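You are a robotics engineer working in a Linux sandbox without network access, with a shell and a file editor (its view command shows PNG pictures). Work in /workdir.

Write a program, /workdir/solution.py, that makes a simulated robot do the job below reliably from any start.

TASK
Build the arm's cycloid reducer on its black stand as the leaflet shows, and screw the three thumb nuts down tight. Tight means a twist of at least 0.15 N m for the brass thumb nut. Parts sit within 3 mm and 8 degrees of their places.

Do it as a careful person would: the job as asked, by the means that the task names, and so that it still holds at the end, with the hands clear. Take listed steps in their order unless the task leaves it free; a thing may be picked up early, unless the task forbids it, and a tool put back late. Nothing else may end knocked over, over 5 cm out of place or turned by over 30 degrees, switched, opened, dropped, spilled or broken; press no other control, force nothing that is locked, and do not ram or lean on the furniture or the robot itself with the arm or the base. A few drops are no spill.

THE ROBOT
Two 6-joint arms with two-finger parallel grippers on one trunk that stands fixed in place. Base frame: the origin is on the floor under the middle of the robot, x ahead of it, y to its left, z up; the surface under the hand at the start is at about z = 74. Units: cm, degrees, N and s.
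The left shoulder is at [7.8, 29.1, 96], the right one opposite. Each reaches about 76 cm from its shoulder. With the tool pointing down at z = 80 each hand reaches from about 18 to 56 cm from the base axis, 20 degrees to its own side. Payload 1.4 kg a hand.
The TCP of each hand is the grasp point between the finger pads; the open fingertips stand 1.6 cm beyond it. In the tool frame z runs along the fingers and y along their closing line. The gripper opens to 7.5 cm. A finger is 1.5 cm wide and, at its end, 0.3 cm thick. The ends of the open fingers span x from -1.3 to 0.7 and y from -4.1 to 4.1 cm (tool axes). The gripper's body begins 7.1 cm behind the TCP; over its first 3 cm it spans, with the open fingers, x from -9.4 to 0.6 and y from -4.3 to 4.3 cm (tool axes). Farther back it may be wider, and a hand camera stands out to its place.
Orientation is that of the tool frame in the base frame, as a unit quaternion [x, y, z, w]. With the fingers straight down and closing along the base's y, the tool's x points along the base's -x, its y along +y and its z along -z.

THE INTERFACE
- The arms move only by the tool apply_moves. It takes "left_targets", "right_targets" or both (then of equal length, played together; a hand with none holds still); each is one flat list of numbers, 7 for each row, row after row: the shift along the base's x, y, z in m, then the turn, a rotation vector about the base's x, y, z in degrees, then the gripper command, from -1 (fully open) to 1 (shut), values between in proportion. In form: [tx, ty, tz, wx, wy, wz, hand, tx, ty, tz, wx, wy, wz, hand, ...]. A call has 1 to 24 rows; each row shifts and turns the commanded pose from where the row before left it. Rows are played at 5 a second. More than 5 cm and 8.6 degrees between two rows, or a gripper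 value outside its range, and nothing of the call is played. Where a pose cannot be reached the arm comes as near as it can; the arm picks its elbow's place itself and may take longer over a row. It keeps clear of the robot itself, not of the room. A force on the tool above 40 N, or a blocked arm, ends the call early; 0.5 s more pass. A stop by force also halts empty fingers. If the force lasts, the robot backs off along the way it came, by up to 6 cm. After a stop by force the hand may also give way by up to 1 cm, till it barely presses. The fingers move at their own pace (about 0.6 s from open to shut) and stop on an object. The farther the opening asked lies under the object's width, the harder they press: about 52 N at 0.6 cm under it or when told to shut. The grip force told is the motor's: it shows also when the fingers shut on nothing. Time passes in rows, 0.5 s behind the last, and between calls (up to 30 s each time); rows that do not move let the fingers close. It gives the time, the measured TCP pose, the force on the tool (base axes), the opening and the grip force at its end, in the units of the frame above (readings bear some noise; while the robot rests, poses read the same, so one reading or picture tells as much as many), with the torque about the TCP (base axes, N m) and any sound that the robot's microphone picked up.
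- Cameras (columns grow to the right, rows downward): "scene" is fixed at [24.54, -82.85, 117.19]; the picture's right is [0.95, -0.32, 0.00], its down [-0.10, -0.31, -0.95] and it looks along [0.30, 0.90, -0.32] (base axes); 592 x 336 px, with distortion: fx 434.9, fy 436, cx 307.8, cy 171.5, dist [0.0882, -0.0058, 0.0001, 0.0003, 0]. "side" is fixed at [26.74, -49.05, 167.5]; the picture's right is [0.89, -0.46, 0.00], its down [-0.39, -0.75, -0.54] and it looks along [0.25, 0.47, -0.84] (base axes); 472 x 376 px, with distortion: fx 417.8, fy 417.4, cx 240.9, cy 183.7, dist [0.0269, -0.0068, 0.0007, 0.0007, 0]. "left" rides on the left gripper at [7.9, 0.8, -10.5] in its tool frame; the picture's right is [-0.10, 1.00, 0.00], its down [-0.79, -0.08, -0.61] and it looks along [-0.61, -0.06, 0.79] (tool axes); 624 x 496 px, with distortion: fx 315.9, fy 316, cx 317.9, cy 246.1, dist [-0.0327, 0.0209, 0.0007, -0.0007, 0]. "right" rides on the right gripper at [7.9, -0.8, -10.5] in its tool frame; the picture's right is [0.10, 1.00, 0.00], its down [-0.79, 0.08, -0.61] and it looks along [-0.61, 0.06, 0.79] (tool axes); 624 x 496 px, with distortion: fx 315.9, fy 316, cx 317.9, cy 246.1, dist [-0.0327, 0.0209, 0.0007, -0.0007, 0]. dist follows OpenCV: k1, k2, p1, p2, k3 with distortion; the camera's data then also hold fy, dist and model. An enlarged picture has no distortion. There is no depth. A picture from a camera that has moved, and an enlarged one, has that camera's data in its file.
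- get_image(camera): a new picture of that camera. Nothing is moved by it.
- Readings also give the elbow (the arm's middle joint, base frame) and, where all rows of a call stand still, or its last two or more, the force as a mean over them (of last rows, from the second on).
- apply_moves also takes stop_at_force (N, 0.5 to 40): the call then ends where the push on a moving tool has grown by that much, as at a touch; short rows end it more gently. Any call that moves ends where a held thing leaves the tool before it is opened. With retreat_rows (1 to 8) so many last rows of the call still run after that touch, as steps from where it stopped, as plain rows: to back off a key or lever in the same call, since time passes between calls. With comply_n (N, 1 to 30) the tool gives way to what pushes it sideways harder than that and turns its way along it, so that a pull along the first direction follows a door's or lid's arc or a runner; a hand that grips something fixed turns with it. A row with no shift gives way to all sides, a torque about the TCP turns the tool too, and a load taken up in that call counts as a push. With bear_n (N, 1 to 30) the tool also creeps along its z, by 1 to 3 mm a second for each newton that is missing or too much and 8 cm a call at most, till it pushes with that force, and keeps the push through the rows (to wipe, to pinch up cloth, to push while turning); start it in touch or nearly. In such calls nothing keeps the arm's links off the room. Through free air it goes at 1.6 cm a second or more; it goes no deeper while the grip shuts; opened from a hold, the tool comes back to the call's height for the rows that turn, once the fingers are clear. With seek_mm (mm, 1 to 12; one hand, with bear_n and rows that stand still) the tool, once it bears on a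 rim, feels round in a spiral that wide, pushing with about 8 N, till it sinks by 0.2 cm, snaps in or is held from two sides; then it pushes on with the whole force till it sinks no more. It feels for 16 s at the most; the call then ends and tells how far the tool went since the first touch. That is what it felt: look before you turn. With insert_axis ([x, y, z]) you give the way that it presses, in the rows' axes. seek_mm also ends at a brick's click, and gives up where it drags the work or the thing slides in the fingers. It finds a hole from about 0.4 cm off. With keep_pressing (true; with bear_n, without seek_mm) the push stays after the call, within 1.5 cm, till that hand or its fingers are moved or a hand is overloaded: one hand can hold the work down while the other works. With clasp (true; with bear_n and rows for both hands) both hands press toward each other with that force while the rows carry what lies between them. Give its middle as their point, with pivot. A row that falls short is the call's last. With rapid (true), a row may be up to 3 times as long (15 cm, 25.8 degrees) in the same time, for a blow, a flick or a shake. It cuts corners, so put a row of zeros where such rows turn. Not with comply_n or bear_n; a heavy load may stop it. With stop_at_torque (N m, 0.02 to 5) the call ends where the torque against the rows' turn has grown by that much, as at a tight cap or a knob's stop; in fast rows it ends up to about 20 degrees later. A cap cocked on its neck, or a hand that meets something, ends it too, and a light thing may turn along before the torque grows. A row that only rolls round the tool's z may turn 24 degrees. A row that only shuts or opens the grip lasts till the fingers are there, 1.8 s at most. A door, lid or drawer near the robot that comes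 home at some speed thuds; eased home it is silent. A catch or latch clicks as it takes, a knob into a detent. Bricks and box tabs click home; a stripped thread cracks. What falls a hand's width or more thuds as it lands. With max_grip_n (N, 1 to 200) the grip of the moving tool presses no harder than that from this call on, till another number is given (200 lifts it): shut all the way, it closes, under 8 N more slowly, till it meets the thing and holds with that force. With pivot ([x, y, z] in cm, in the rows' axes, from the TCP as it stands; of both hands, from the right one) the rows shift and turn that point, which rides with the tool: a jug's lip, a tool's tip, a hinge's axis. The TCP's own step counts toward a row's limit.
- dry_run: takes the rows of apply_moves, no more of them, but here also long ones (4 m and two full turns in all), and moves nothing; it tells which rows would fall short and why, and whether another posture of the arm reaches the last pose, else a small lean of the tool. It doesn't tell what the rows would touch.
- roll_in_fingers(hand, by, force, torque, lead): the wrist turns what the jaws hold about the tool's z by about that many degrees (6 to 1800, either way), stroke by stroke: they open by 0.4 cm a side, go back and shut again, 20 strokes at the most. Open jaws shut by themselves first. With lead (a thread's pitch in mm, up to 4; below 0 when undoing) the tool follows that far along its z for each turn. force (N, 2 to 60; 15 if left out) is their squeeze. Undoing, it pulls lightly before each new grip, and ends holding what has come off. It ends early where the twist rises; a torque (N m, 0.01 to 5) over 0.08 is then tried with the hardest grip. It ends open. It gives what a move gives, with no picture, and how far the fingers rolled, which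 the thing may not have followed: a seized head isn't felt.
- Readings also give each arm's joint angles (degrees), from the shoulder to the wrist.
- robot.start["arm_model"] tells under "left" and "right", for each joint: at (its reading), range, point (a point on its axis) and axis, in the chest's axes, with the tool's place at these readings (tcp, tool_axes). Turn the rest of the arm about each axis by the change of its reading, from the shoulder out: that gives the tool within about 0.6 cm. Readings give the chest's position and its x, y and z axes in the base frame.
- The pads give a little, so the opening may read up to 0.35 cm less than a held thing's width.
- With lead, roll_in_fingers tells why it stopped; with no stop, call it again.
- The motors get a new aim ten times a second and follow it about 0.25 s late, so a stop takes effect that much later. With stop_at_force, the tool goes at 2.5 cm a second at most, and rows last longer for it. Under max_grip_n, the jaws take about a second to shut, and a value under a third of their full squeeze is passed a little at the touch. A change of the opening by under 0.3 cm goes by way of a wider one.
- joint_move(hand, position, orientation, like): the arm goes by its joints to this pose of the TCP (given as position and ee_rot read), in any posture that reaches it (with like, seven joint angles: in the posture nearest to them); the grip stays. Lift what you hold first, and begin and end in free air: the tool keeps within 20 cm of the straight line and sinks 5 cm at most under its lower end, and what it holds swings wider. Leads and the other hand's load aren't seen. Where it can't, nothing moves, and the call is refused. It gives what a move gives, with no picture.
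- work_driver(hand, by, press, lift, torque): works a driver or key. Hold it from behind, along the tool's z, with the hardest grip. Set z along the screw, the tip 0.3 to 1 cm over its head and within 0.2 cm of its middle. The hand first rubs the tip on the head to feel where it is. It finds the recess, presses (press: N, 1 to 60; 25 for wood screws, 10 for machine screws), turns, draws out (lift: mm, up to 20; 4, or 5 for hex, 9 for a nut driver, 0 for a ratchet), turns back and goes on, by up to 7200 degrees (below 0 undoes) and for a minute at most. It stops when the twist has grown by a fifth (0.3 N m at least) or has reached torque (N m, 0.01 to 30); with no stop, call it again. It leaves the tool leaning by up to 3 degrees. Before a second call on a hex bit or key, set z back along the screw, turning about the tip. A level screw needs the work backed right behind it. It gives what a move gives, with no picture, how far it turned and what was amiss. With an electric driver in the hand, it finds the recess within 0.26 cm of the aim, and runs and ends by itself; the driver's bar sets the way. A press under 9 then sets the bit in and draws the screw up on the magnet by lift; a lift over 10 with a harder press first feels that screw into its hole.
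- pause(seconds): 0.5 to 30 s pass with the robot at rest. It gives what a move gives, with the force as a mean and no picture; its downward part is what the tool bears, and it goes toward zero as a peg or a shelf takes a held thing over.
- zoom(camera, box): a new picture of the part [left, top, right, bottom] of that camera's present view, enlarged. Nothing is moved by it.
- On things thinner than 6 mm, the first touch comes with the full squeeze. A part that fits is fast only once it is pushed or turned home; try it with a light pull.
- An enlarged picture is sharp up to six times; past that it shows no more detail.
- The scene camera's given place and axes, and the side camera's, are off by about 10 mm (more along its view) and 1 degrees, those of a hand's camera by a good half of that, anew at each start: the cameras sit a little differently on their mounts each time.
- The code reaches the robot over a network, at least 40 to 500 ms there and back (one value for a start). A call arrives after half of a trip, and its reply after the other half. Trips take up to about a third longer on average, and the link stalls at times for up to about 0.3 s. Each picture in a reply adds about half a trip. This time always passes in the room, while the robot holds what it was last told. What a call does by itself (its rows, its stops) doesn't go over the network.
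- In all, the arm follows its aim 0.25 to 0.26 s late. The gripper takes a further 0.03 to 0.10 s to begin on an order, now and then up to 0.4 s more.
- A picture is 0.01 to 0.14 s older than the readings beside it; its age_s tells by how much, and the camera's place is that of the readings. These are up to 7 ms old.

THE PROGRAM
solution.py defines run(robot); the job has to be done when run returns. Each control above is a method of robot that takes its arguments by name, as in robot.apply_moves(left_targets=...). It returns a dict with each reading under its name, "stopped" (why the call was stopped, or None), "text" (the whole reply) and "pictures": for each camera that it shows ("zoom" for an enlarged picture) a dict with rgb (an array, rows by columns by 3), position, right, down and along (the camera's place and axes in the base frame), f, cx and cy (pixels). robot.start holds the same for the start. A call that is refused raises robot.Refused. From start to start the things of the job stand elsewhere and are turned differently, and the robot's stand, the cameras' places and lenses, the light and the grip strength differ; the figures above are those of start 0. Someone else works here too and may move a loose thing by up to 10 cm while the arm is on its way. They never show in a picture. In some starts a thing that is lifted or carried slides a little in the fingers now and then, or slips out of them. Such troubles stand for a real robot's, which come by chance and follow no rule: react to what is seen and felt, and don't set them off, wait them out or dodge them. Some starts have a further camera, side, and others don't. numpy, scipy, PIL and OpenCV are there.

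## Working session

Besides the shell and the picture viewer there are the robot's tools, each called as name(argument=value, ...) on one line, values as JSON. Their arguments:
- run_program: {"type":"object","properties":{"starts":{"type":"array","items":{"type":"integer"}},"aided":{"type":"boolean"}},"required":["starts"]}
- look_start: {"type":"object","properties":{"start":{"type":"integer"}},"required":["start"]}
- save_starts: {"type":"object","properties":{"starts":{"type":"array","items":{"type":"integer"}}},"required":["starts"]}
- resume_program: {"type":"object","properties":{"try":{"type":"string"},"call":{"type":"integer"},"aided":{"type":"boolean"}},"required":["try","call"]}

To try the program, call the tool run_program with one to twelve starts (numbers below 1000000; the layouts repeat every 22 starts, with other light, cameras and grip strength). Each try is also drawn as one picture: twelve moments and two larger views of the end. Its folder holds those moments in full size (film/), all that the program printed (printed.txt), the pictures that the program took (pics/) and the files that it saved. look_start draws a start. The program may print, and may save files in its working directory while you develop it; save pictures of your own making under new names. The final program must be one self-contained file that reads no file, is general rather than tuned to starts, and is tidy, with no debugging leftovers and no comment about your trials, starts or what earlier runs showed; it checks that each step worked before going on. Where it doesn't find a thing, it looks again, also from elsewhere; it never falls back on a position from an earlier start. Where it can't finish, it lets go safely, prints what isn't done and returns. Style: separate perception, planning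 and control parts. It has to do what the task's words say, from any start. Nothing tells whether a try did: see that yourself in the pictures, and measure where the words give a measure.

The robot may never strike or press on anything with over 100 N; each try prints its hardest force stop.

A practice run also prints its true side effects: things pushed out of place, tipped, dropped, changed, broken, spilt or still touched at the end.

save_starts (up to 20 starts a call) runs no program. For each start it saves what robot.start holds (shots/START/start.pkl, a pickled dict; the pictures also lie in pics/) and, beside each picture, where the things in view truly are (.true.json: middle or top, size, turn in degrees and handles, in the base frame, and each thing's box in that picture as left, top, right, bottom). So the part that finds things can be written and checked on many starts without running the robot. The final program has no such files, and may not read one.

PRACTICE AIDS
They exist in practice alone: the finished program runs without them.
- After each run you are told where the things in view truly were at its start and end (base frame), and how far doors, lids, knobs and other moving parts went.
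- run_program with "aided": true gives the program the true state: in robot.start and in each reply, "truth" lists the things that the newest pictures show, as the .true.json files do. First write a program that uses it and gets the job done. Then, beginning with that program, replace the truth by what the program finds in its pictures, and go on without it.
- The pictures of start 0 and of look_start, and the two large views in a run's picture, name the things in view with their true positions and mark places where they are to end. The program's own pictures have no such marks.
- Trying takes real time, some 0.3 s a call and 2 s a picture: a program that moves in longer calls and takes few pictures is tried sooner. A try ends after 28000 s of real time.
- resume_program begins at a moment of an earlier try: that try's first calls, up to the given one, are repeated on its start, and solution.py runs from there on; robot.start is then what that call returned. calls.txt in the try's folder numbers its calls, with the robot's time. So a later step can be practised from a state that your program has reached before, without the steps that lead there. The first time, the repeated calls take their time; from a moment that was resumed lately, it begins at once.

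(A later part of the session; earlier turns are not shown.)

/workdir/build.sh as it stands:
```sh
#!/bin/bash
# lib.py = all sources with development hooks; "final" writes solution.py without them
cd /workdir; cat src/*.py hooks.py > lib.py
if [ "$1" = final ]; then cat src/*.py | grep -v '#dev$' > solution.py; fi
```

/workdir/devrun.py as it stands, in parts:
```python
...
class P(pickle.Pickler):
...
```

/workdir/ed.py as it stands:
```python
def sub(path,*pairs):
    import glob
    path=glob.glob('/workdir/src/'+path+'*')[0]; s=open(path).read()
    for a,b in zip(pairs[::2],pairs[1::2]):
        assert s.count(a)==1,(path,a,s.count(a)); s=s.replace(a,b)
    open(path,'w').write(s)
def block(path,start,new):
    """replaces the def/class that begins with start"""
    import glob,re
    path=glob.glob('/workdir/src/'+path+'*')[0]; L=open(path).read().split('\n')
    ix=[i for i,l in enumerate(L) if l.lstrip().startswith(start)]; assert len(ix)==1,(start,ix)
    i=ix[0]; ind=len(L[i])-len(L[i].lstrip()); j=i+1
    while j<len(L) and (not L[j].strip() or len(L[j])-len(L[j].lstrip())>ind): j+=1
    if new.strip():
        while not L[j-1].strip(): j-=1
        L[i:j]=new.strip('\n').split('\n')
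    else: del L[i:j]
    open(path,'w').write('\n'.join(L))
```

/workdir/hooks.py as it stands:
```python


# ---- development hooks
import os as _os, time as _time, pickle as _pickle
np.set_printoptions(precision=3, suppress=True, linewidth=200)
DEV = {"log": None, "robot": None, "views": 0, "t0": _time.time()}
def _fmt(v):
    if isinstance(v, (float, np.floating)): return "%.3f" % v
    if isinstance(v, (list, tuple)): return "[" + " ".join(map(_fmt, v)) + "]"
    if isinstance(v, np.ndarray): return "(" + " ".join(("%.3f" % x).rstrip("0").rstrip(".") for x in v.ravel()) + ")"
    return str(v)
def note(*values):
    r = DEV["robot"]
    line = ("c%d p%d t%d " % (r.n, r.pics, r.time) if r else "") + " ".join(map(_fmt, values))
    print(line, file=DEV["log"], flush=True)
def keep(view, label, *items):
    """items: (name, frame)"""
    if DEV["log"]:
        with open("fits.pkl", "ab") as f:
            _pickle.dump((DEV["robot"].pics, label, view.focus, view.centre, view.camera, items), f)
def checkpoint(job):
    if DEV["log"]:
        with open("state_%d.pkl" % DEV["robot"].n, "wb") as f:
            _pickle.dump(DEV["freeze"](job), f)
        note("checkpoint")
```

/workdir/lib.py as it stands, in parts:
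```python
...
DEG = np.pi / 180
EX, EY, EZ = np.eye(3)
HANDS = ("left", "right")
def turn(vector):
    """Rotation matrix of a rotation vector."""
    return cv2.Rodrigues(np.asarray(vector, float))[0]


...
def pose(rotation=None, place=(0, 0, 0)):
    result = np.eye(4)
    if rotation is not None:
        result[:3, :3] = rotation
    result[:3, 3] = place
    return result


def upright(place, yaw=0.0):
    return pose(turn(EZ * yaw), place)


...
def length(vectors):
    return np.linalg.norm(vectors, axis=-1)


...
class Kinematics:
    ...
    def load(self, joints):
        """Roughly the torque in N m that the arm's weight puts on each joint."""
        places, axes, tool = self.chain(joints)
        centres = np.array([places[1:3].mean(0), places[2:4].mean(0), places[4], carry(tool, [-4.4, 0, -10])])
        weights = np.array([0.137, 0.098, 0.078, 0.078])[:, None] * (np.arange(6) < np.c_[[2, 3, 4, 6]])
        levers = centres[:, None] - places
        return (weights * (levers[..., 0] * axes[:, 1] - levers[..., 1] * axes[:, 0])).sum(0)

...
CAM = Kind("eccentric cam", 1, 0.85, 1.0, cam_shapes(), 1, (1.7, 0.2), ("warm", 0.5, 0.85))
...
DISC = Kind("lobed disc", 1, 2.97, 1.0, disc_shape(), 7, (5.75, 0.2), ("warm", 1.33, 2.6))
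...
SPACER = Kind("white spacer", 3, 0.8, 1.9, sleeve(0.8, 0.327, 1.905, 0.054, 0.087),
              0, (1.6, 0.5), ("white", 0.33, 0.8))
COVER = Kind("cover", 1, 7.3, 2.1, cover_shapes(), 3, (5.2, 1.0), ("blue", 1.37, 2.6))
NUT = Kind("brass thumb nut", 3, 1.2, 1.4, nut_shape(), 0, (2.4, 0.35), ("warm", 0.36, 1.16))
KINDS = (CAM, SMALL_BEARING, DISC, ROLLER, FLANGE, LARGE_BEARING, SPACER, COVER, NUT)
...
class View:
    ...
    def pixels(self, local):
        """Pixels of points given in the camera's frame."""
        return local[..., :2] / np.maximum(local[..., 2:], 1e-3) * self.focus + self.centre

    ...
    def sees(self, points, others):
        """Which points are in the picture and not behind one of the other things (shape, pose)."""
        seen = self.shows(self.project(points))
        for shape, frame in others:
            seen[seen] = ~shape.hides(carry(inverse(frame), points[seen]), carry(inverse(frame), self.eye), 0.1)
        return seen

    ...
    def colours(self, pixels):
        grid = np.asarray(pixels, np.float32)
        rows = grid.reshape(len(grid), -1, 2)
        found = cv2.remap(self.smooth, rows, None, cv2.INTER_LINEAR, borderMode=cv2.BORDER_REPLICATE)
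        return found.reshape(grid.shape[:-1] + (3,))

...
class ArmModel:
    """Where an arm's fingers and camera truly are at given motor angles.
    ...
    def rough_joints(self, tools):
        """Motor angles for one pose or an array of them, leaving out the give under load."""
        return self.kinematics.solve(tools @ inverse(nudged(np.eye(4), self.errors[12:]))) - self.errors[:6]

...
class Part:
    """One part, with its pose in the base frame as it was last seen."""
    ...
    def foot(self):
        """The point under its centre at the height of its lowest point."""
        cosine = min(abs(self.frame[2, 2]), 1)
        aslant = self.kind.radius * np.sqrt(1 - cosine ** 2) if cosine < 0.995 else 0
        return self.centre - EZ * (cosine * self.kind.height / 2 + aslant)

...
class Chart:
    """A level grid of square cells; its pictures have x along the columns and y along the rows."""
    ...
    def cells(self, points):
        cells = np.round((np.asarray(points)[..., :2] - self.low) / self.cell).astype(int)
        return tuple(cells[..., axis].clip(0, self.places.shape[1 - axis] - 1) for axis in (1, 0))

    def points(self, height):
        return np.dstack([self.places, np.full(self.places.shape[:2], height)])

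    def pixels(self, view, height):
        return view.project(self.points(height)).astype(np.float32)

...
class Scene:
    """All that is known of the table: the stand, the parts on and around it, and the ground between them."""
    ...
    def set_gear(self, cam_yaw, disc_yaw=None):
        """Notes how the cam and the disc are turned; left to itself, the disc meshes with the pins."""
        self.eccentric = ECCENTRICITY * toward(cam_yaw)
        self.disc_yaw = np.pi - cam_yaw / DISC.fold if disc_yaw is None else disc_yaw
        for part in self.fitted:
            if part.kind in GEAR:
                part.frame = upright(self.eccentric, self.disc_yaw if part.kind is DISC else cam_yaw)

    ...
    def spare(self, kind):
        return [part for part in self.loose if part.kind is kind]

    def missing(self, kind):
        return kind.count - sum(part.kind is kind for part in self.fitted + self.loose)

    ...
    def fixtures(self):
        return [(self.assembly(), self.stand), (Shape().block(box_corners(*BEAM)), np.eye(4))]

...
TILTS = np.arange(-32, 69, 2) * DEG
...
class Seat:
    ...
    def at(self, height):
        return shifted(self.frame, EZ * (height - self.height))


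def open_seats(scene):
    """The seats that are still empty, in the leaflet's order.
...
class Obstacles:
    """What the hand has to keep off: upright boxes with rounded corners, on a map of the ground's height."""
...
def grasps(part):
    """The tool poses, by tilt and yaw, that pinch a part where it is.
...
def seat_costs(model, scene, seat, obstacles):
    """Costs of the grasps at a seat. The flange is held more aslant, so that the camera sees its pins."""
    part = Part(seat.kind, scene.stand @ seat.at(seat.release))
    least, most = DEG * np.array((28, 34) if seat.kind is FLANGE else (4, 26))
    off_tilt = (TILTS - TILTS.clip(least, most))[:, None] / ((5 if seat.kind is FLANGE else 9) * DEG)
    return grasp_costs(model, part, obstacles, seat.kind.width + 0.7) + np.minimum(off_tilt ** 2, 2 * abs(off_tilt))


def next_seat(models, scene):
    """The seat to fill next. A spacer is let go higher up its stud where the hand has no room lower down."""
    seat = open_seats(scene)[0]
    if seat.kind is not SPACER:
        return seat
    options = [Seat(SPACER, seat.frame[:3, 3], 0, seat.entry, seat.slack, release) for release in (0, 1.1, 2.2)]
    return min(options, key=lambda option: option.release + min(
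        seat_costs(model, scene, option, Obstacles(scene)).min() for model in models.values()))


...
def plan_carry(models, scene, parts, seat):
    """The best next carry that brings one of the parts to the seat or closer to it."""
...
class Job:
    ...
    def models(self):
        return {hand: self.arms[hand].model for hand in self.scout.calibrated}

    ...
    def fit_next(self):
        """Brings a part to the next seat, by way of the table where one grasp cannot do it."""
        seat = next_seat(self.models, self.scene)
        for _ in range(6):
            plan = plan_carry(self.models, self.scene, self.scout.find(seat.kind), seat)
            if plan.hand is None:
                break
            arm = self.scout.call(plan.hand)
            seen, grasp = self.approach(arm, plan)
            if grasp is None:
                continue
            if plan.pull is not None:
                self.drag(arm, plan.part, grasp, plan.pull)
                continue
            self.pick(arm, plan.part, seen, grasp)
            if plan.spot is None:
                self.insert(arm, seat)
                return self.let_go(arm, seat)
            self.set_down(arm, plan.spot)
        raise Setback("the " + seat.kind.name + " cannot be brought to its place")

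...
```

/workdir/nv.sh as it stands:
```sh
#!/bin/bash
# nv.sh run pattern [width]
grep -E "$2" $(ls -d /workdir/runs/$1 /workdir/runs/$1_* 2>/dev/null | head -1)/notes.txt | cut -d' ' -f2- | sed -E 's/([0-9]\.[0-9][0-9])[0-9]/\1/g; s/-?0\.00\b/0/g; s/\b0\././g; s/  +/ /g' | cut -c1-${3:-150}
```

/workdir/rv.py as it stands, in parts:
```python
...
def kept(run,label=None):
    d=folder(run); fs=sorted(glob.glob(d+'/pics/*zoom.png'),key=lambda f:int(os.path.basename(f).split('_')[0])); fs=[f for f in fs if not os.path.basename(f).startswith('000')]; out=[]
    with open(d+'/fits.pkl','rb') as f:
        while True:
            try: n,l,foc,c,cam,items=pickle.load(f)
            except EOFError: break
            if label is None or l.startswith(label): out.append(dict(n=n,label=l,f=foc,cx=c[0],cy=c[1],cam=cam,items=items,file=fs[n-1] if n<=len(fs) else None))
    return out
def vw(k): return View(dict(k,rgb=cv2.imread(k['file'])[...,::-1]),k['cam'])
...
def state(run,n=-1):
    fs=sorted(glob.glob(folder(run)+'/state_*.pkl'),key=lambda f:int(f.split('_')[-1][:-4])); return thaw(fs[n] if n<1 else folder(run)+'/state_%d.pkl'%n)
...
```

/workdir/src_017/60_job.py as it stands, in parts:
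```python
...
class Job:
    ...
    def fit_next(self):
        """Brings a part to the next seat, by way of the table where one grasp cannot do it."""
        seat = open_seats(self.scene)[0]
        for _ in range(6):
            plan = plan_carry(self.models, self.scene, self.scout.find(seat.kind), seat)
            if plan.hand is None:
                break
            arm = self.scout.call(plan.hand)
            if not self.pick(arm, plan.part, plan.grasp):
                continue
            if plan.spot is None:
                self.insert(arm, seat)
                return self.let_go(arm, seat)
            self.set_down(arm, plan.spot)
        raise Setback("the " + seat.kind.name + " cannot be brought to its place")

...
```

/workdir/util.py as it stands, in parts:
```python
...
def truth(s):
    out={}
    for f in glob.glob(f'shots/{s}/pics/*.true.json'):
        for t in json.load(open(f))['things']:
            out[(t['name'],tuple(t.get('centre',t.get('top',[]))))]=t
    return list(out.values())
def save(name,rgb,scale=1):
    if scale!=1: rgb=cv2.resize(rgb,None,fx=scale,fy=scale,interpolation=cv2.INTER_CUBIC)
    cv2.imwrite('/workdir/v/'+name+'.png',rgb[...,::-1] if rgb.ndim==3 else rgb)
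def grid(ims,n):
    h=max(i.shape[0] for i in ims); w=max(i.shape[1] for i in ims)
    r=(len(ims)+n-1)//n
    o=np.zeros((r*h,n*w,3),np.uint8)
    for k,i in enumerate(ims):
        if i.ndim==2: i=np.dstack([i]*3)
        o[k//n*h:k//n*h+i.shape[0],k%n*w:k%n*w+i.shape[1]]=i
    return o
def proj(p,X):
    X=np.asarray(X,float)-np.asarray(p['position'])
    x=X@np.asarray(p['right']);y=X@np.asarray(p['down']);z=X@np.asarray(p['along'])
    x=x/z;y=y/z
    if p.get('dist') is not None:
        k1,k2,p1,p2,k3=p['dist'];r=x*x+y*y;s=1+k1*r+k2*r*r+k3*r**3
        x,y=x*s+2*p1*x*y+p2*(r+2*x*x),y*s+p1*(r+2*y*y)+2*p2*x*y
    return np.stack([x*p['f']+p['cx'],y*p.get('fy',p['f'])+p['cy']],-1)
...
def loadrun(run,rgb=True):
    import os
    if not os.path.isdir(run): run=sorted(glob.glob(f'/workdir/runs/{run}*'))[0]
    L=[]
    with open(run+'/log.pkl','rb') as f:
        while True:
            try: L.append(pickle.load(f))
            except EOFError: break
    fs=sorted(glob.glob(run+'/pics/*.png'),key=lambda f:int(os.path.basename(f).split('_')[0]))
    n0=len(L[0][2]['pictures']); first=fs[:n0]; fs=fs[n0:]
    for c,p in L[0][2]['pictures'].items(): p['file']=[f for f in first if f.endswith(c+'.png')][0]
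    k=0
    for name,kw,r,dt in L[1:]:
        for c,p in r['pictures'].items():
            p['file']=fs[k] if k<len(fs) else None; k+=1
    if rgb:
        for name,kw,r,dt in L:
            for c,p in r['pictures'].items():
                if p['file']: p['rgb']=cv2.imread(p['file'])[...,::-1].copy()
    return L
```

```bash
cd /workdir && cat > t31.py <<'E'
from rv import *
import lib
lib.note=lambda *a:None
for run in ['017_start14','017_start8','017_start7']:
    job=state(run,0); sc=job.scene
    print(run,[(p.kind.name.split()[-1],p.foot.round(1).tolist(),round(p.support,2)) for p in sc.loose if p.kind in (NUT,DISC,CAM)],'doubt',[(p.kind.name.split()[-1],p.foot.round(1).tolist(),round(p.support,2)) for p in sc.doubtful], len(sc.loose))
job=state('017_start14',0); sc=job.scene; sc.shunned=[]
while open_seats(sc):
    seat=open_seats(sc)[0]
    if seat.kind in (SPACER,NUT,COVER):
      for rel in ((0,1.1,2.2) if seat.kind is SPACER else (seat.release,)):
        seat.release=rel
        for h,m in job.models.items():
            c=seat_costs(m,sc,seat,Obstacles(sc)); i=np.unravel_index(c.argmin(),c.shape); g=grasps(Part(seat.kind,sc.stand@seat.at(rel)))[i]
            if c.min()<30: print(seat.kind.name,seat.frame[:2,3].round(1),rel,h,'%.1f'%c.min(),TILTS[i[0]]/DEG,(m.rough_joints(g)/DEG).round())
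    sc.seat(Part(seat.kind,seat.frame))
E
python t31.py; ./nv.sh 017_start14 'scan' 2000 | grep -o 'p[0-9]* t[0-9]* scan ([^)]*)\|brass thumb nut ([^)]*) [.0-9]*' | tr '\n' ' '
```

```text
017_start14 [('cam', [50.4, 29.0, 74.0], np.float64(0.85)), ('disc', [34.1, 5.3, 74.0], np.float64(0.65)), ('nut', [65.4, -22.0, 74.0], np.float64(0.64)), ('nut', [68.1, -11.9, 74.0], np.float64(0.63))] doubt [('spacer', [86.0, 41.9, 75.0], np.float64(0.46))] 19
017_start8 [('disc', [45.0, 16.2, 74.0], np.float64(0.78)), ('cam', [29.7, 17.7, 74.0], np.float64(0.91)), ('nut', [31.4, -7.3, 74.0], np.float64(0.73)), ('nut', [57.2, -30.2, 74.0], np.float64(0.72))] doubt [('roller', [78.6, -49.7, 75.0], np.float64(0.6)), ('spacer', [77.7, -51.6, 75.0], np.float64(0.57)), ('roller', [75.1, -51.5, 75.0], np.float64(0.58)), ('roller', [76.1, -51.7, 75.0], np.float64(0.53)), ('roller', [77.7, -48.9, 75.0], np.float64(0.53)), ('spacer', [75.7, -39.3, 75.0], np.float64(0.46)), ('roller', [78.9, -40.7, 75.0], np.float64(0.46))] 19
017_start7 [('nut', [54.9, 39.6, 74.0], np.float64(0.77)), ('cam', [5.5, 47.9, 74.0], np.float64(0.78)), ('nut', [63.7, 11.2, 74.0], np.float64(0.73)), ('nut', [25.0, 33.0, 74.0], np.float64(0.73))] doubt [('nut', [81.8, 57.5, 75.0], np.float64(0.53)), ('roller', [72.2, 41.0, 75.0], np.float64(0.46))] 19
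white spacer [6.2 0. ] 0 left 7.8 46.0 [-27.  66. -39.  19.   3.  -2.]
white spacer [6.2 0. ] 0 right 5.8 46.0 [ 28.  64. -39.  16.  -2.   6.]
white spacer [6.2 0. ] 1.1 left 6.0 46.0 [-27.  65. -40.  21.   3.  -2.]
white spacer [6.2 0. ] 1.1 right 6.0 46.0 [ 27.  63. -40.  18.   6.  -1.]
white spacer [6.2 0. ] 2.2 left 6.2 48.0 [-27.  62. -36.  17.   3.  -2.]
white spacer [6.2 0. ] 2.2 right 6.2 46.0 [ 27.  63. -41.  20.   6.  -1.]
white spacer [-3.1  5.4] 0 left 0.1 26.0 [-26.  54. -27.  37.   1.  -2.]
white spacer [-3.1  5.4] 0 right 1.8 34.0 [ 36.  61. -39.  32.   5.  -1.]
white spacer [-3.1  5.4] 1.1 left 0.2 26.0 [-26.  54. -28.  39.   1.  -2.]
white spacer [-3.1  5.4] 1.1 right 2.0 36.0 [ 36.  58. -35.  28.   5.  -1.]
white spacer [-3.1  5.4] 2.2 left 0.2 28.0 [-26.  51. -25.  37.   1.  -2.]
white spacer [-3.1  5.4] 2.2 right 2.2 36.0 [ 36.  58. -37.  30.   5.  -1.]
white spacer [-3.1 -5.4] 0 left 1.6 34.0 [-35.  61. -37.  33.   2.  -3.]
white spacer [-3.1 -5.4] 0 right 0.2 26.0 [ 27.  53. -27.  35.   1.   7.]
white spacer [-3.1 -5.4] 1.1 left 1.8 34.0 [-35.  61. -39.  35.   2.  -3.]
white spacer [-3.1 -5.4] 1.1 right 0.2 26.0 [ 27.  52. -28.  37.   1.   7.]
white spacer [-3.1 -5.4] 2.2 left 2.0 36.0 [-35.  58. -35.  32.   2.  -3.]
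white spacer [-3.1 -5.4] 2.2 right 0.2 28.0 [ 27.  50. -25.  35.   1.   7.]
cover [0. 0.] 1.9 left 3.9 36.0 [-28.  57. -34.  32.  -2.   3.]
cover [0. 0.] 1.9 right 4.0 36.0 [ 30.  56. -34.  29.   3.   2.]
brass thumb nut [6.2 0. ] 3.3 left 6.3 48.0 [-27.  62. -37.  19.   3.  -2.]
brass thumb nut [6.2 0. ] 3.3 right 6.3 48.0 [ 27.  60. -37.  16.   6.  -1.]
brass thumb nut [-3.1  5.4] 3.3 left 0.3 28.0 [-26.  50. -26.  39.   1.  -2.]
brass thumb nut [-3.1  5.4] 3.3 right 2.4 36.0 [ 36.  57. -38.  32.   5.  -1.]
brass thumb nut [-3.1 -5.4] 3.3 left 2.1 36.0 [-35.  57. -36.  34.   2.  -3.]
brass thumb nut [-3.1 -5.4] 3.3 right 0.3 28.0 [ 27.  49. -26.  36.   1.   7.]
p22 t81 scan (39.6 1.6 74) p23 t85 scan (52.4 -17.2 74) brass thumb nut (65.52 -22.04 73.82) .64 brass thumb nut (68.16 -12.17 73.88) .57 p24 t96 scan (69.2 9.6 74) p25 t100 scan (53.6 20 74) p26 t105 scan (35.2 -10 74) p27 t117 scan (68.8 -10 74) brass thumb nut (68.21 -11.84 73.86) .62 p28 t121 scan (50 -29.2 74) p29 t126 scan (29.6 8 74) p30 t132 scan (69.6 -29.2 74) brass thumb nut (65.23 -22.19 73.71) .59 p31 t137 scan (28.4 -4 74) p32 t141 scan (37.6 -30.4 74) p33 t149 scan (43.6 26 74) p34 t154 scan (70 28.8 74) p35 t158 scan (34.8 29.2 74) p36 t162 scan (56.8 39.2 74) p37 t168 scan (21.6 -10 74) p38 t173 scan (26.4 25.6 74) p39 t177 scan (47.6 39.6 74) p40 t182 scan (69.2 -.8 74) p41 t192 scan (28.4 -29.2 74) p42 t196 scan (63.2 -40 74) p43 t199 scan (49.6 -41.2 74) p44 t203 scan (39.6 -43.2 74) p45 t210 scan (35.6 41.2 74) p46 t214 scan (72 42 74) p47 t219 scan (27.2 37.6 74) p48 t225 scan (20.4 -24.8 74) p49 t231 scan (20 32 74) p50 t237 scan (30.4 -41.6 74) 
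```

```bash
cd /workdir && python - <<'E'
from ed import *
block('40','def next_seat','')
sub('60','next_seat(self.models, self.scene)','open_seats(self.scene)[0]')
E
./build.sh; cat > t32.py <<'E'
from rv import *
ims=[]
for run in sys.argv[1:]:
    job=state(run,0); sc=job.scene
    ch=Chart((10,-60),(90,60),0.14); im=np.zeros(ch.places.shape[:2]+(3,),np.uint8); best=np.full(im.shape[:2],1e9)
    for k in kept(run,'scan')[:32]:
        v=vw(k); px=ch.pixels(v,74); ok=v.sees(ch.points(74),sc.fixtures()[1:]); d=length(px-v.size/2); u=ok&(d<best); best[u]=d[u]; im[u]=v.colours(px)[u]
    for p in sc.loose: r,c=ch.cells(p.foot); cv2.circle(im,(int(c),int(r)),int(min(p.kind.radius,3)/.14)+5,(255,0,255),1)
    ns=~sc.searched[sc.chart.cells(ch.places)]; im[ns]=im[ns]*[1,.6,.6]
    ims.append(np.ascontiguousarray(im.transpose(1,0,2)[::-1,::-1]))
save('a',grid(ims,2))
E
python t32.py 017_start14 017_start8
```

```text
(no output)
```

View /workdir/v/a.png

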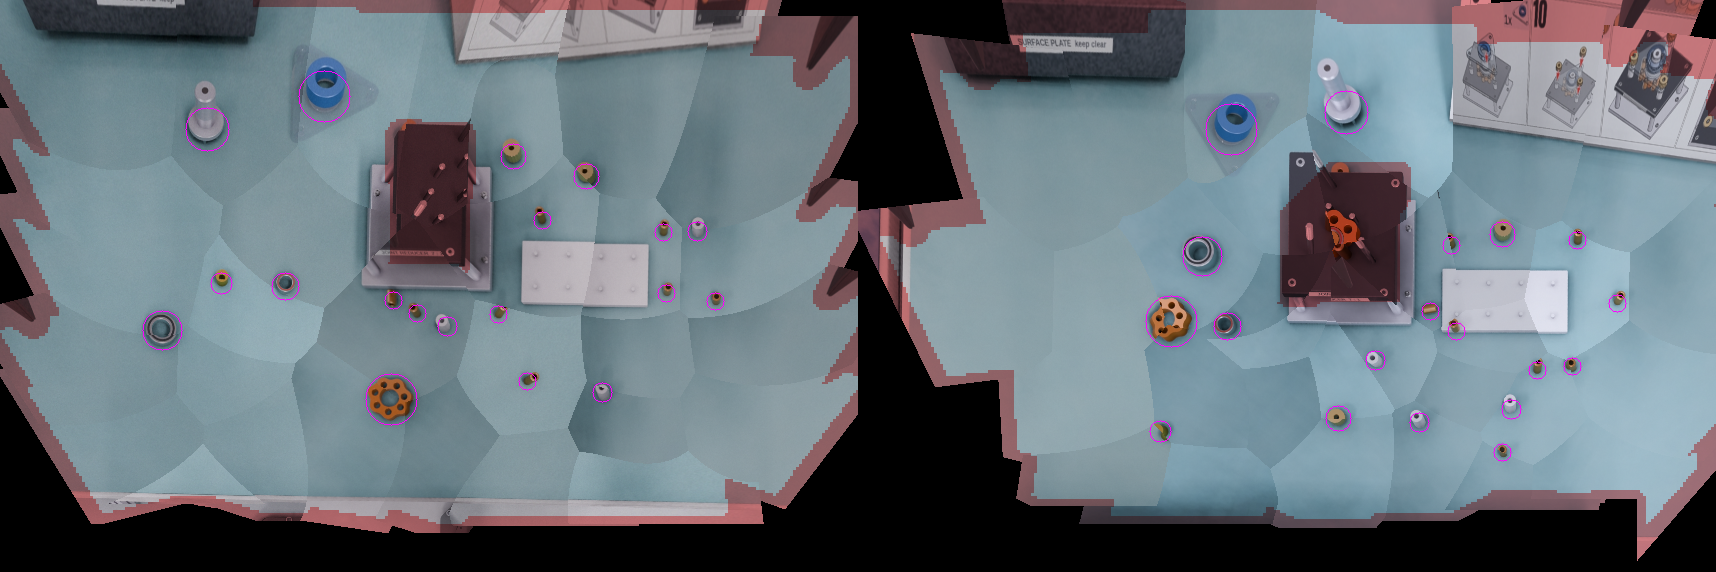

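```bash
cd /workdir && ls shots/14/pics shots/8/pics; python - <<'E'
import json,glob
for s in range(22):
    seen={}
    for f in glob.glob(f'shots/{s}/pics/*.true.json'):
        T=json.load(open(f)); T=T if isinstance(T,list) else T.get('things',T)
        for t in T:
            if 'nut' in t['name'] or 'stand' in t['name']: seen[t['name']+str(t.get('middle',t.get('top')))]=1
    if s in (8,14,0): print(s,list(seen))
E
python - <<'E'
from rv import *
ims=[]
for s in (14,8):
    for c in ('scene','side'):
        f=glob.glob(f'shots/{s}/pics/*{c}.png')
        if f: im=cv2.imread(f[0])[...,::-1]; ims.append(cv2.resize(im,(int(im.shape[1]*500/im.shape[0]),500),interpolation=cv2.INTER_CUBIC))
save('a',np.hstack(ims)[:,:2000])
E
```

```text
shots/14/pics:
000_left.json
000_left.png
000_left.true.json
000_right.json
000_right.png
000_right.true.json
000_scene.json
000_scene.png
000_scene.true.json
000_side.json
000_side.png
000_side.true.json

shots/8/pics:
000_left.json
000_left.png
000_left.true.json
000_right.json
000_right.png
000_right.true.json
000_scene.json
000_scene.png
000_scene.true.json
000_side.json
000_side.png
000_side.true.json
0 []
8 []
14 []
```

View /workdir/v/a.png

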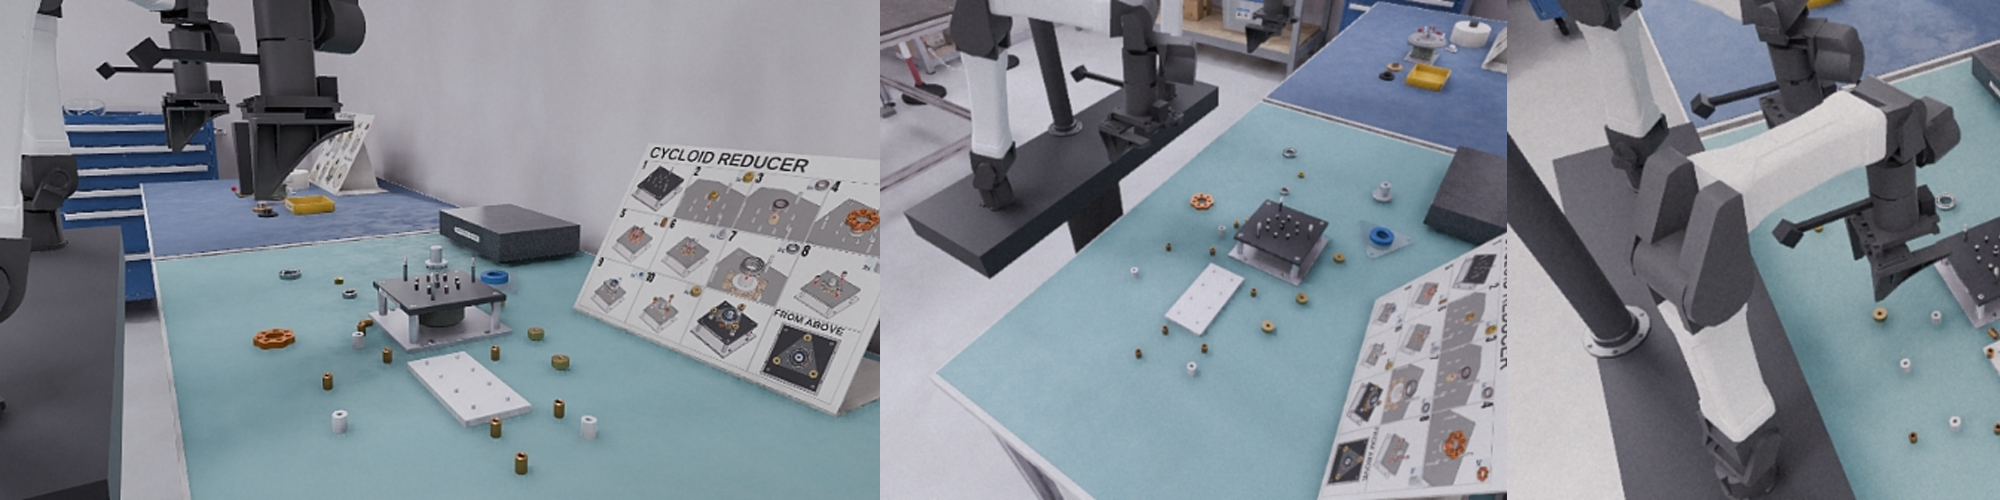

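```bash
cd /workdir && ls runs | tr '\n' ' '; echo; grep -n "^def " util.py tune.py | head -40; python - <<'E'
import json
T=json.load(open('shots/14/pics/000_side.true.json')); print(str(T)[:600]); print(open('shots/14/pics/000_side.json').read()[:600])
E
for s in $(seq 0 21); do ls shots/$s/pics/000_side.png >/dev/null 2>&1 && echo -n "$s "; done
```

```text
003_start0 004_start0 005_start0 005_start22 006_start0 006_start110 006_start22 006_start44 006_start66 006_start88 007_start0 008_start0 008_start1 008_start2 009_start0 010_start0 011_start0 011_start22 011_start44 011_start66 012_start0 012_start1 012_start6 012_start7 013_start0 013_start1 013_start3 013_start7 014_start0 014_start2 014_start3 015_start2 016_start2 017_start0 017_start1 017_start12 017_start14 017_start16 017_start19 017_start20 017_start4 017_start6 017_start7 017_start8 017_start9 
util.py:2:def load(s): return pickle.load(open(f'shots/{s}/start.pkl','rb'))
util.py:3:def truth(s):
util.py:9:def save(name,rgb,scale=1):
util.py:12:def grid(ims,n):
util.py:20:def proj(p,X):
util.py:28:def top(p,z,x0,x1,y0,y1,res):
util.py:33:def loadrun(run,rgb=True):
tune.py:5:def campose(p):
tune.py:7:def mkview(p): return View(p,campose(p))
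tune.py:8:def draw(view,items,others=(),crop=None,scale=1):
tune.py:21:def tune(make,params,sig,data,spread,reaches=(4,3,2,2),groups=None,exp=None):
tune.py:47:def tcp(r,h): return pose(Rotation.from_quat(r[h+'_ee_rot']).as_matrix(),r[h+'_position'])
tune.py:48:def jac(k,q):
tune.py:50:def joints(r,h):
tune.py:54:def track(L,h):
tune.py:62:def plot(series,w=420,hh=300,lines=True,title=''):
{'time_s': 0.0, 'things': [{'name': 'eccentric cam', 'centre': [51.0, 29.9, 74.5], 'size': [1.7, 1.7, 1.0], 'yaw': 0.0, 'tilt': 0, 'foot_top_z': [74.0, 75.0], 'box': [314, 129, 319, 134]}, {'name': 'small red bearing', 'centre': [50.4, 20.9, 74.5], 'size': [2.6, 2.6, 1.0], 'yaw': 170.0, 'tilt': 0, 'foot_top_z': [74.0, 75.0], 'box': [300, 141, 309, 147]}, {'name': 'lobed disc', 'centre': [34.6, 5.5, 74.5], 'size': [5.7, 5.8, 1.0], 'yaw': -4.0, 'tilt': 0, 'foot_top_z': [74.0, 75.0], 'box': [234, 145, 251, 158]}, {'name': 'bronze roller', 'centre': [59.0, -31.2, 74.9], 'size': [1.2, 1.2, 1.8], 'y
{"position": [85.4, -72.97, 147.41], "right": [0.8364, 0.5482, 0.0], "down": [0.3763, -0.5742, -0.7271], "along": [-0.3986, 0.6081, -0.6865], "f": 346.8, "cx": 240.9, "cy": 183.7, "fy": 346.5, "dist": [0.0269, -0.0068, 0.0007, 0.0007, 0], "model": "radial", "age_s": 0.117}
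0 1 2 3 4 5 6 7 8 9 10 11 12 13 14 15 16 17 18 19 20 21 
```

```bash
cd /workdir && sed -n 1,32p util.py; cat > t33.py <<'E'
from rv import *
import json
ims=[]
for s in map(int,sys.argv[1:]):
    st=load(s); p=st['pictures']['side']; T=[t for t in json.load(open(f'shots/{s}/pics/000_side.true.json'))['things'] if max(t['size'])<8 and t['box'][0]>0 and t['box'][2]<470 and t['box'][3]<374]
    X=np.array([t['centre'] for t in T],float); px=np.array([[(t['box'][0]+t['box'][2])/2,(t['box'][1]+t['box'][3])/2] for t in T]); off=np.median(px-proj(p,X),0)
    ch=Chart((20,-50),(80,50),0.25); P=ch.points(75); uv=(proj(p,P.reshape(-1,3))+off).reshape(P.shape[:2]+(2,)).astype(np.float32)
    im=cv2.remap(np.ascontiguousarray(p['rgb']),uv,None,cv2.INTER_CUBIC); im=np.ascontiguousarray(im.transpose(1,0,2)[::-1,::-1]); cv2.putText(im,str(s),(3,14),0,.5,(255,0,255),1); ims.append(im)
save('a',grid(ims,4))
E
python t33.py 14 8 5 10 11 13 15 17 18 21 9 1
```

```text
import pickle, json, glob, numpy as np, cv2
def load(s): return pickle.load(open(f'shots/{s}/start.pkl','rb'))
def truth(s):
    out={}
    for f in glob.glob(f'shots/{s}/pics/*.true.json'):
        for t in json.load(open(f))['things']:
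            out[(t['name'],tuple(t.get('centre',t.get('top',[]))))]=t
    return list(out.values())
def save(name,rgb,scale=1):
    if scale!=1: rgb=cv2.resize(rgb,None,fx=scale,fy=scale,interpolation=cv2.INTER_CUBIC)
    cv2.imwrite('/workdir/v/'+name+'.png',rgb[...,::-1] if rgb.ndim==3 else rgb)
def grid(ims,n):
    h=max(i.shape[0] for i in ims); w=max(i.shape[1] for i in ims)
    r=(len(ims)+n-1)//n
    o=np.zeros((r*h,n*w,3),np.uint8)
    for k,i in enumerate(ims):
        if i.ndim==2: i=np.dstack([i]*3)
        o[k//n*h:k//n*h+i.shape[0],k%n*w:k%n*w+i.shape[1]]=i
    return o
def proj(p,X):
    X=np.asarray(X,float)-np.asarray(p['position'])
    x=X@np.asarray(p['right']);y=X@np.asarray(p['down']);z=X@np.asarray(p['along'])
    x=x/z;y=y/z
    if p.get('dist') is not None:
        k1,k2,p1,p2,k3=p['dist'];r=x*x+y*y;s=1+k1*r+k2*r*r+k3*r**3
        x,y=x*s+2*p1*x*y+p2*(r+2*x*x),y*s+p1*(r+2*y*y)+2*p2*x*y
    return np.stack([x*p['f']+p['cx'],y*p.get('fy',p['f'])+p['cy']],-1)
def top(p,z,x0,x1,y0,y1,res):
    xs=np.arange(x1,x0,-res);ys=np.arange(y1,y0,-res)
    X=np.stack([*np.meshgrid(xs,ys,indexing='ij'),np.full((len(xs),len(ys)),z)],-1)
    uv=proj(p,X).astype(np.float32)
    return cv2.remap(p['rgb'],uv[...,0],uv[...,1],cv2.INTER_LINEAR)Traceback (most recent call last):
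  File "/workdir/t33.py", line 5, in <module>
    st=load(s); p=st['pictures']['side']; T=[t for t in json.load(open(f'shots/{s}/pics/000_side.true.json'))['things'] if max(t['size'])<8 and t['box'][0]>0 and t['box'][2]<470 and t['box'][3]<374]
                                                                                                                                                ~^^^^^^^
KeyError: 'box'
```

View /workdir/v/a.png

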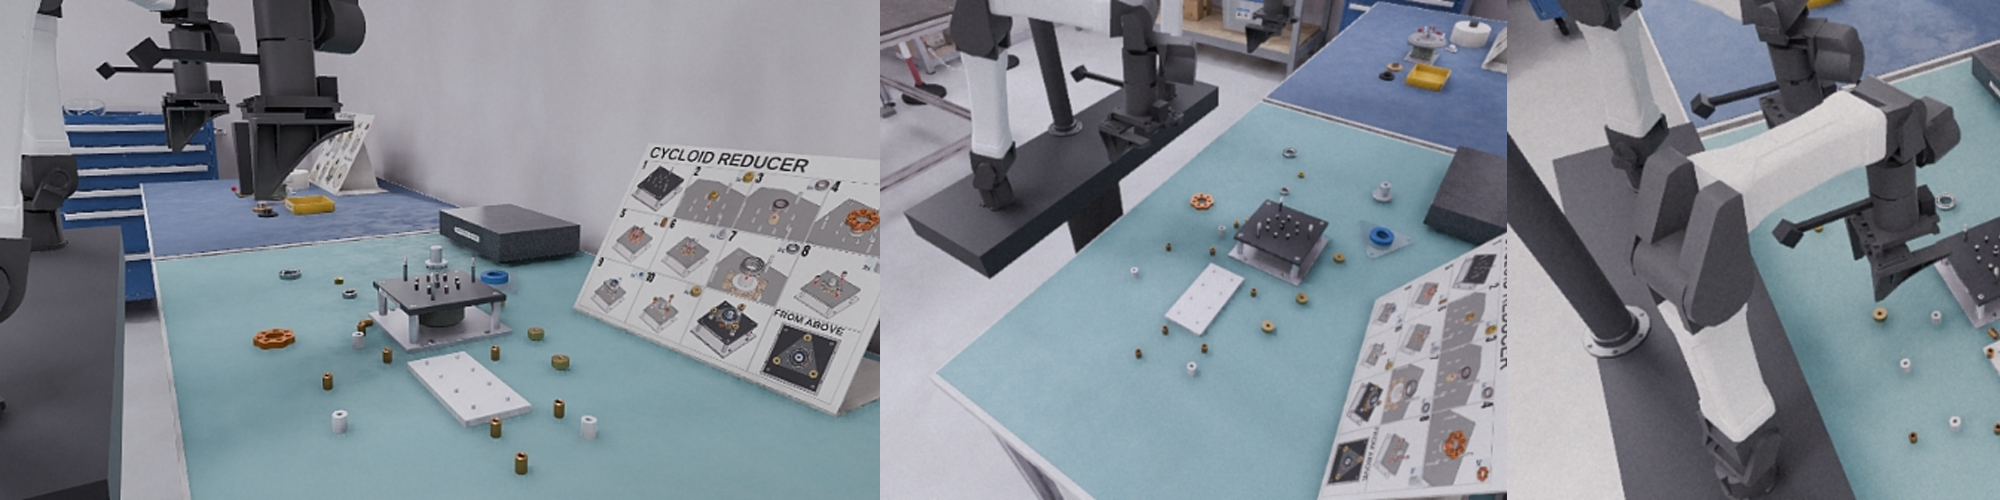

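```bash
cd /workdir && sed -i "s/if max(t\['size'\])<8/if 'box' in t and max(t['size'])<8/" t33.py && python t33.py 14 8 5 10 11 13 15 17 18 21 9 1 && echo ok
```

```text
ok
```

View /workdir/v/a.png

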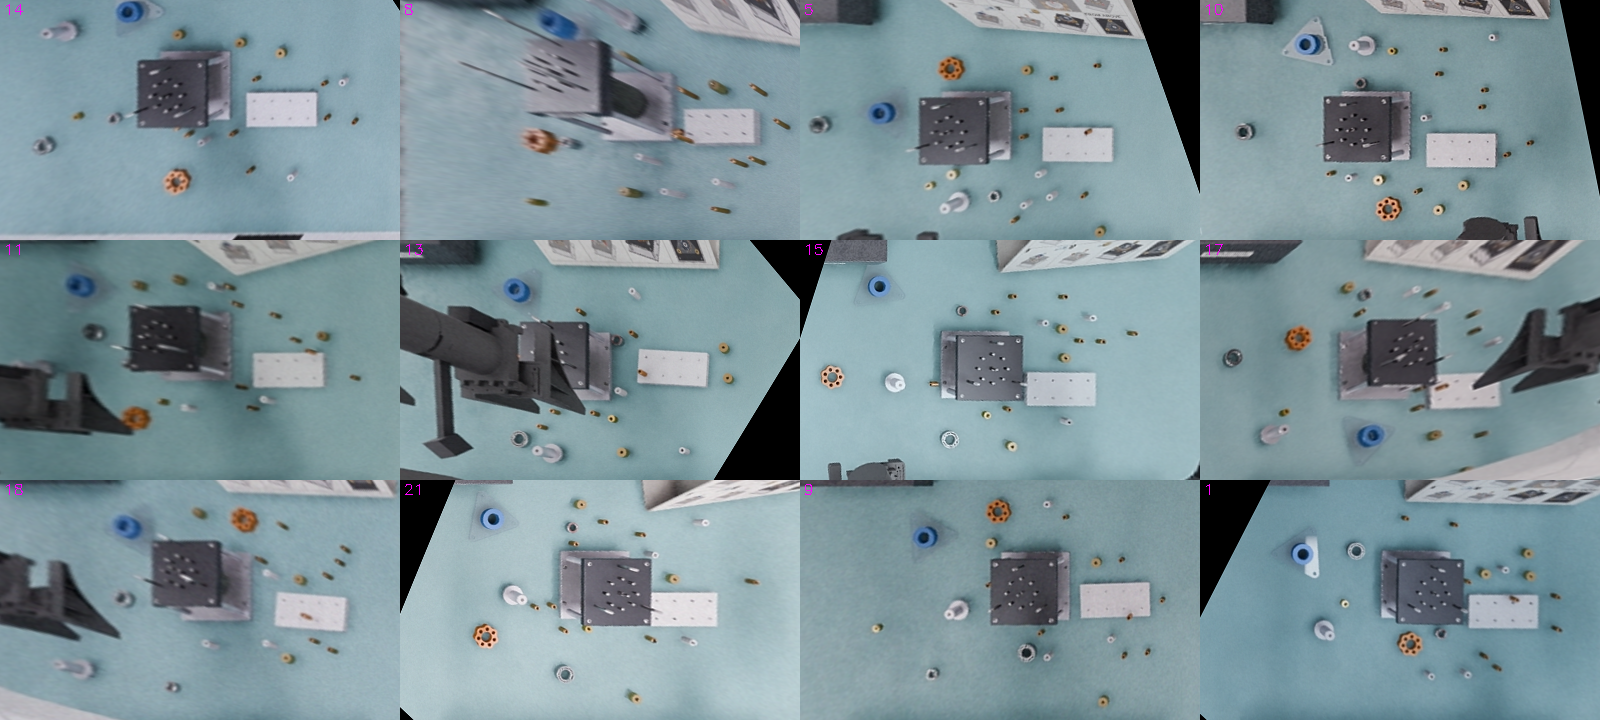

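```bash
cd /workdir && cat > lay.py <<'E'
"""layouts for offline planning"""
from rv import *
import lib
ST={5:(48.3,6),10:(48.3,6.2),11:(52.9,1.1),13:(48.2,6.1),15:(48.4,5.9),17:(48.2,6.3),18:(52.7,-3.9),21:(53.4,1.2)}
NU={5:[(62.5,-6.7),(36.5,11.7),(22.2,-25)],10:[(35,5.5),(33.7,-15.7),(27.5,-9.5)],11:[(68.7,15),(70,5.2),(56,-30.7)],13:[(53.2,-31),(45.5,-32),(27,-5.7)],15:[(58,-15.7),(50.7,-16),(28.5,-3)],17:[(68.2,13),(31.2,-8.5)],18:[(71.7,.2),(55,-25),(35.5,-21.7)],21:[(74,5),(55.5,-18.5),(25.7,-8.7)],14:[(71.5,5.5)],8:[(70.5,6)]}
SP={11:[(68.2,-3.2)],9:[(74,-11.7)],10:[(70.7,-23)],21:[(69.5,-26)],17:[(67,-3.2),(63.5,-10.7)],13:[(67,-8.2)]}
def layout(s):
    sc=Scene(); sc.bare[:]=(sc.chart.places[...,0]>20)&(sc.chart.places[...,0]<74)
    extra=[(NUT,p) for p in NU.get(s,[])]+[(SPACER,p) for p in SP.get(s,[])]
    if s in ST: sc.stand=upright((*ST[s],80.2))
    else:
        o=state(('014_start%d' if s in(2,3) else '017_start%d')%s,0).scene; sc.stand=o.stand; extra+=[(p.kind,p.foot[:2]) for p in o.loose if p.kind in(NUT,SPACER)]
        if s not in (1,9,7): sc.ground=o.ground
    sc.set_gear(-np.pi/2)
    for t in truth(s):
        k=[k for k in KINDS if k.name in t['name'] or k is COVER and 'cover' in t['name']]
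        if not k: continue
        k=k[0]; c=np.array(t['centre'],float)
        f=upright(c,t['yaw']*DEG)@(pose(turn(EY*np.pi/2),-EX*k.height/2) if t['tilt']>45 else upright(-EZ*k.height/2))
        if all(length(p.centre-c)>1 for p in sc.loose): sc.loose.append(Part(k,f,1))
    for k,p in extra:
        if all(length(q.foot[:2]-p)>2.5 for q in sc.loose) and sc.missing(k)>0: sc.loose.append(Part(k,upright((*p,74)),1))
    return sc
MODELS={h:ArmModel(h) for h in HANDS}
def review(s,limit=6):
    sc=layout(s); out=[]
    while open_seats(sc):
        seat=open_seats(sc)[0]; n=seat.kind.name.split()[-1][:4]
        if sc.spare(seat.kind):
            p=plan_carry(MODELS,sc,sc.spare(seat.kind),seat); sc.loose.remove(p.part); at='(%.0f,%.0f)'%tuple(p.part.foot[:2])
            if not p.hand: out.append(n+at+' NONE')
            elif p.cost>limit or p.pull is not None: out.append('%s%s %s%s %.1f t%.0f e%.0f'%(n,at,p.hand[0],'R'*(p.spot is not None)+'D'*(p.pull is not None),p.cost,np.arccos(-p.grasp[2,2])/DEG,MODELS[p.hand].rough_joints(p.grasp)[2]/DEG))
        else: out.append(n+'?')
        sc.seat(Part(seat.kind,seat.frame))
    print(s,' | '.join(out),flush=True)
if __name__=='__main__':
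    lib.note=lambda *a:None
    for s in map(int,sys.argv[1:]): review(s)
E
export OPENBLAS_NUM_THREADS=1; (python lay.py $(seq 0 10) > l1.txt 2>&1 & python lay.py $(seq 11 21) > l2.txt 2>&1; wait); cat l1.txt l2.txt
```

```text
0 roll(59,-2) rR 17.8 t52 e-47 | cove(72,20) lR 6.2 t52 e-33 | nut(63,2) rR 18.9 t56 e-47
1 roll(51,-39) r 107.5 t66 e46 | roll(69,-13) rR 790.0 t58 e-23 | roll(70,-1) rR 804.8 t58 e-58 | bear(62,11) lR 6.1 t46 e-10 | cove(62,24) lD 458.2 t60 e16 | nut(60,-32) rR 697.7 t56 e15
2 roll(58,1) rR 8.6 t58 e-29
3 
4 roll(38,-29) rR 42.3 t22 e-13 | cove(22,18) lR 6.2 t14 e37
5 disc(63,12) lD 63.5 t51 e4 | roll(64,-24) rR 650.3 t58 e7 | bear(49,45) lD 419.3 t57 e52 | spac?
6 roll(36,-18) rR 11.5 t54 e75 | cove(77,-19) rR 13.5 t58 e-59
7 bear(33,60) lR 734.3 t54 e55 | roll(60,29) lR 560.3 t58 e19 | roll(66,23) lR 746.1 t58 e-2 | bear(48,52) lR 845.5 t54 e37 | spac(68,28) lR 1087.6 t58 e-3 | cove(42,67) lR 1081.6 t58 e33 | nut(64,11) l 383.0 t58 e-2 | nut(55,40) lR 640.6 t56 e28
8 roll(47,-20) rR 36.4 t48 e46 | flan(75,-8) rR 38.3 t64 e-61 | cove(71,8) lR 6.7 t56 e-33 | nut?
9 disc(72,0) l 1024.2 t60 e-66 | roll(50,-41) rR 356.3 t58 e42 | roll(60,-31) rR 591.0 t58 e18 | roll(71,-17) rR 1003.8 t58 e-25 | spac(74,-12) rR 1088.0 t58 e-41 | cove(66,16) lR 607.7 t58 e-7 | nut(60,-24) rR 7.9 t56 e17 | nut(64,3) lR 366.4 t56 e-19
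10 cam(67,2) rR 600.1 t54 e-51 | bear(59,10) l 33.9 t30 e-26 | roll(68,-11) rR 668.2 t58 e-16 | flan(68,8) lR 617.0 t58 e-28 | spac(71,-24) rR 1087.6 t58 e-13 | spac? | cove(70,22) lR 1059.8 t58 e-21
11 roll(64,-10) rR 360.1 t58 e-7 | roll(68,-8) rR 680.9 t58 e-23 | bear(57,26) lR 6.2 t46 e18 | spac(68,-5) rR 644.0 t58 e-32 | spac? | cove(70,29) lR 1081.9 t58 e-7 | nut(56,-31) rR 6.5 t48 e20 | nut(70,5) lR 797.2 t56 e-47 | nut(69,15) l 824.7 t60 e-17
12 roll(60,5) l 6.4 t28 e-44
13 roll(59,12) lR 31.9 t58 e-11 | roll(62,5) rR 41.9 t44 e-44 | spac(67,-9) rR 560.6 t58 e-16 | spac? | cove(67,22) lR 831.7 t58 e-6
14 roll(48,6) lR 38.2 t56 e18 | spac(59,-36) r 6.8 t44 e11 | cove(76,17) lR 9.1 t58 e-44 | nut(65,-22) r 7.1 t46 e-9 | nut(72,6) lR 49.3 t56 e-44
15 bear(62,9) l 49.8 t40 e-27 | roll(62,1) rR 30.1 t58 e-24 | roll(44,16) lR 23.5 t48 e53 | roll(66,-3) rR 452.3 t58 e-24 | roll(57,-33) rR 457.6 t58 e26 | roll(66,-16) rR 611.5 t58 e-9 | spac(60,-22) r 356.1 t62 e17 | spac? | cove(67,32) lR 1081.6 t58 e2
16 roll(47,-5) rR 17.2 t54 e35
17 bear(66,8) l 564.8 t62 e-10 | roll(61,10) lR 45.1 t46 e-5 | roll(66,-8) rR 528.1 t58 e-17 | bear(50,41) lD 10.1 t57 e48 | spac(64,-11) r 331.0 t62 e-4 | spac(66,-3) rR 513.4 t58 e-25 | nut(68,13) lR 748.4 t56 e-23 | nut?
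18 disc(70,-11) r 914.2 t66 e-20 | roll(56,-32) rR 369.2 t58 e33 | roll(59,-35) rR 722.3 t58 e19 | roll(68,-21) rR 929.5 t58 e-12 | roll(62,-37) rR 1015.4 t58 e10 | spac? | cove(66,16) lR 642.6 t58 e-8 | nut(72,0) l 938.8 t66 e-51
19 cove(77,20) lR 14.8 t58 e-60
20 roll(59,1) rR 18.4 t50 e-35 | cove(70,19) lR 6.1 t46 e-35
21 bear(68,7) lR 672.6 t54 e-31 | roll(64,7) r 132.2 t68 e-34 | roll(54,-38) rR 510.0 t58 e34 | roll(66,-10) rR 532.3 t58 e-16 | roll(69,-1) rR 734.3 t58 e-57 | spac(69,-25) rR 1087.6 t58 e-7 | spac? | cove(69,28) lR 1081.9 t58 e-4 | nut(74,5) l 1114.2 t62 e-51
```

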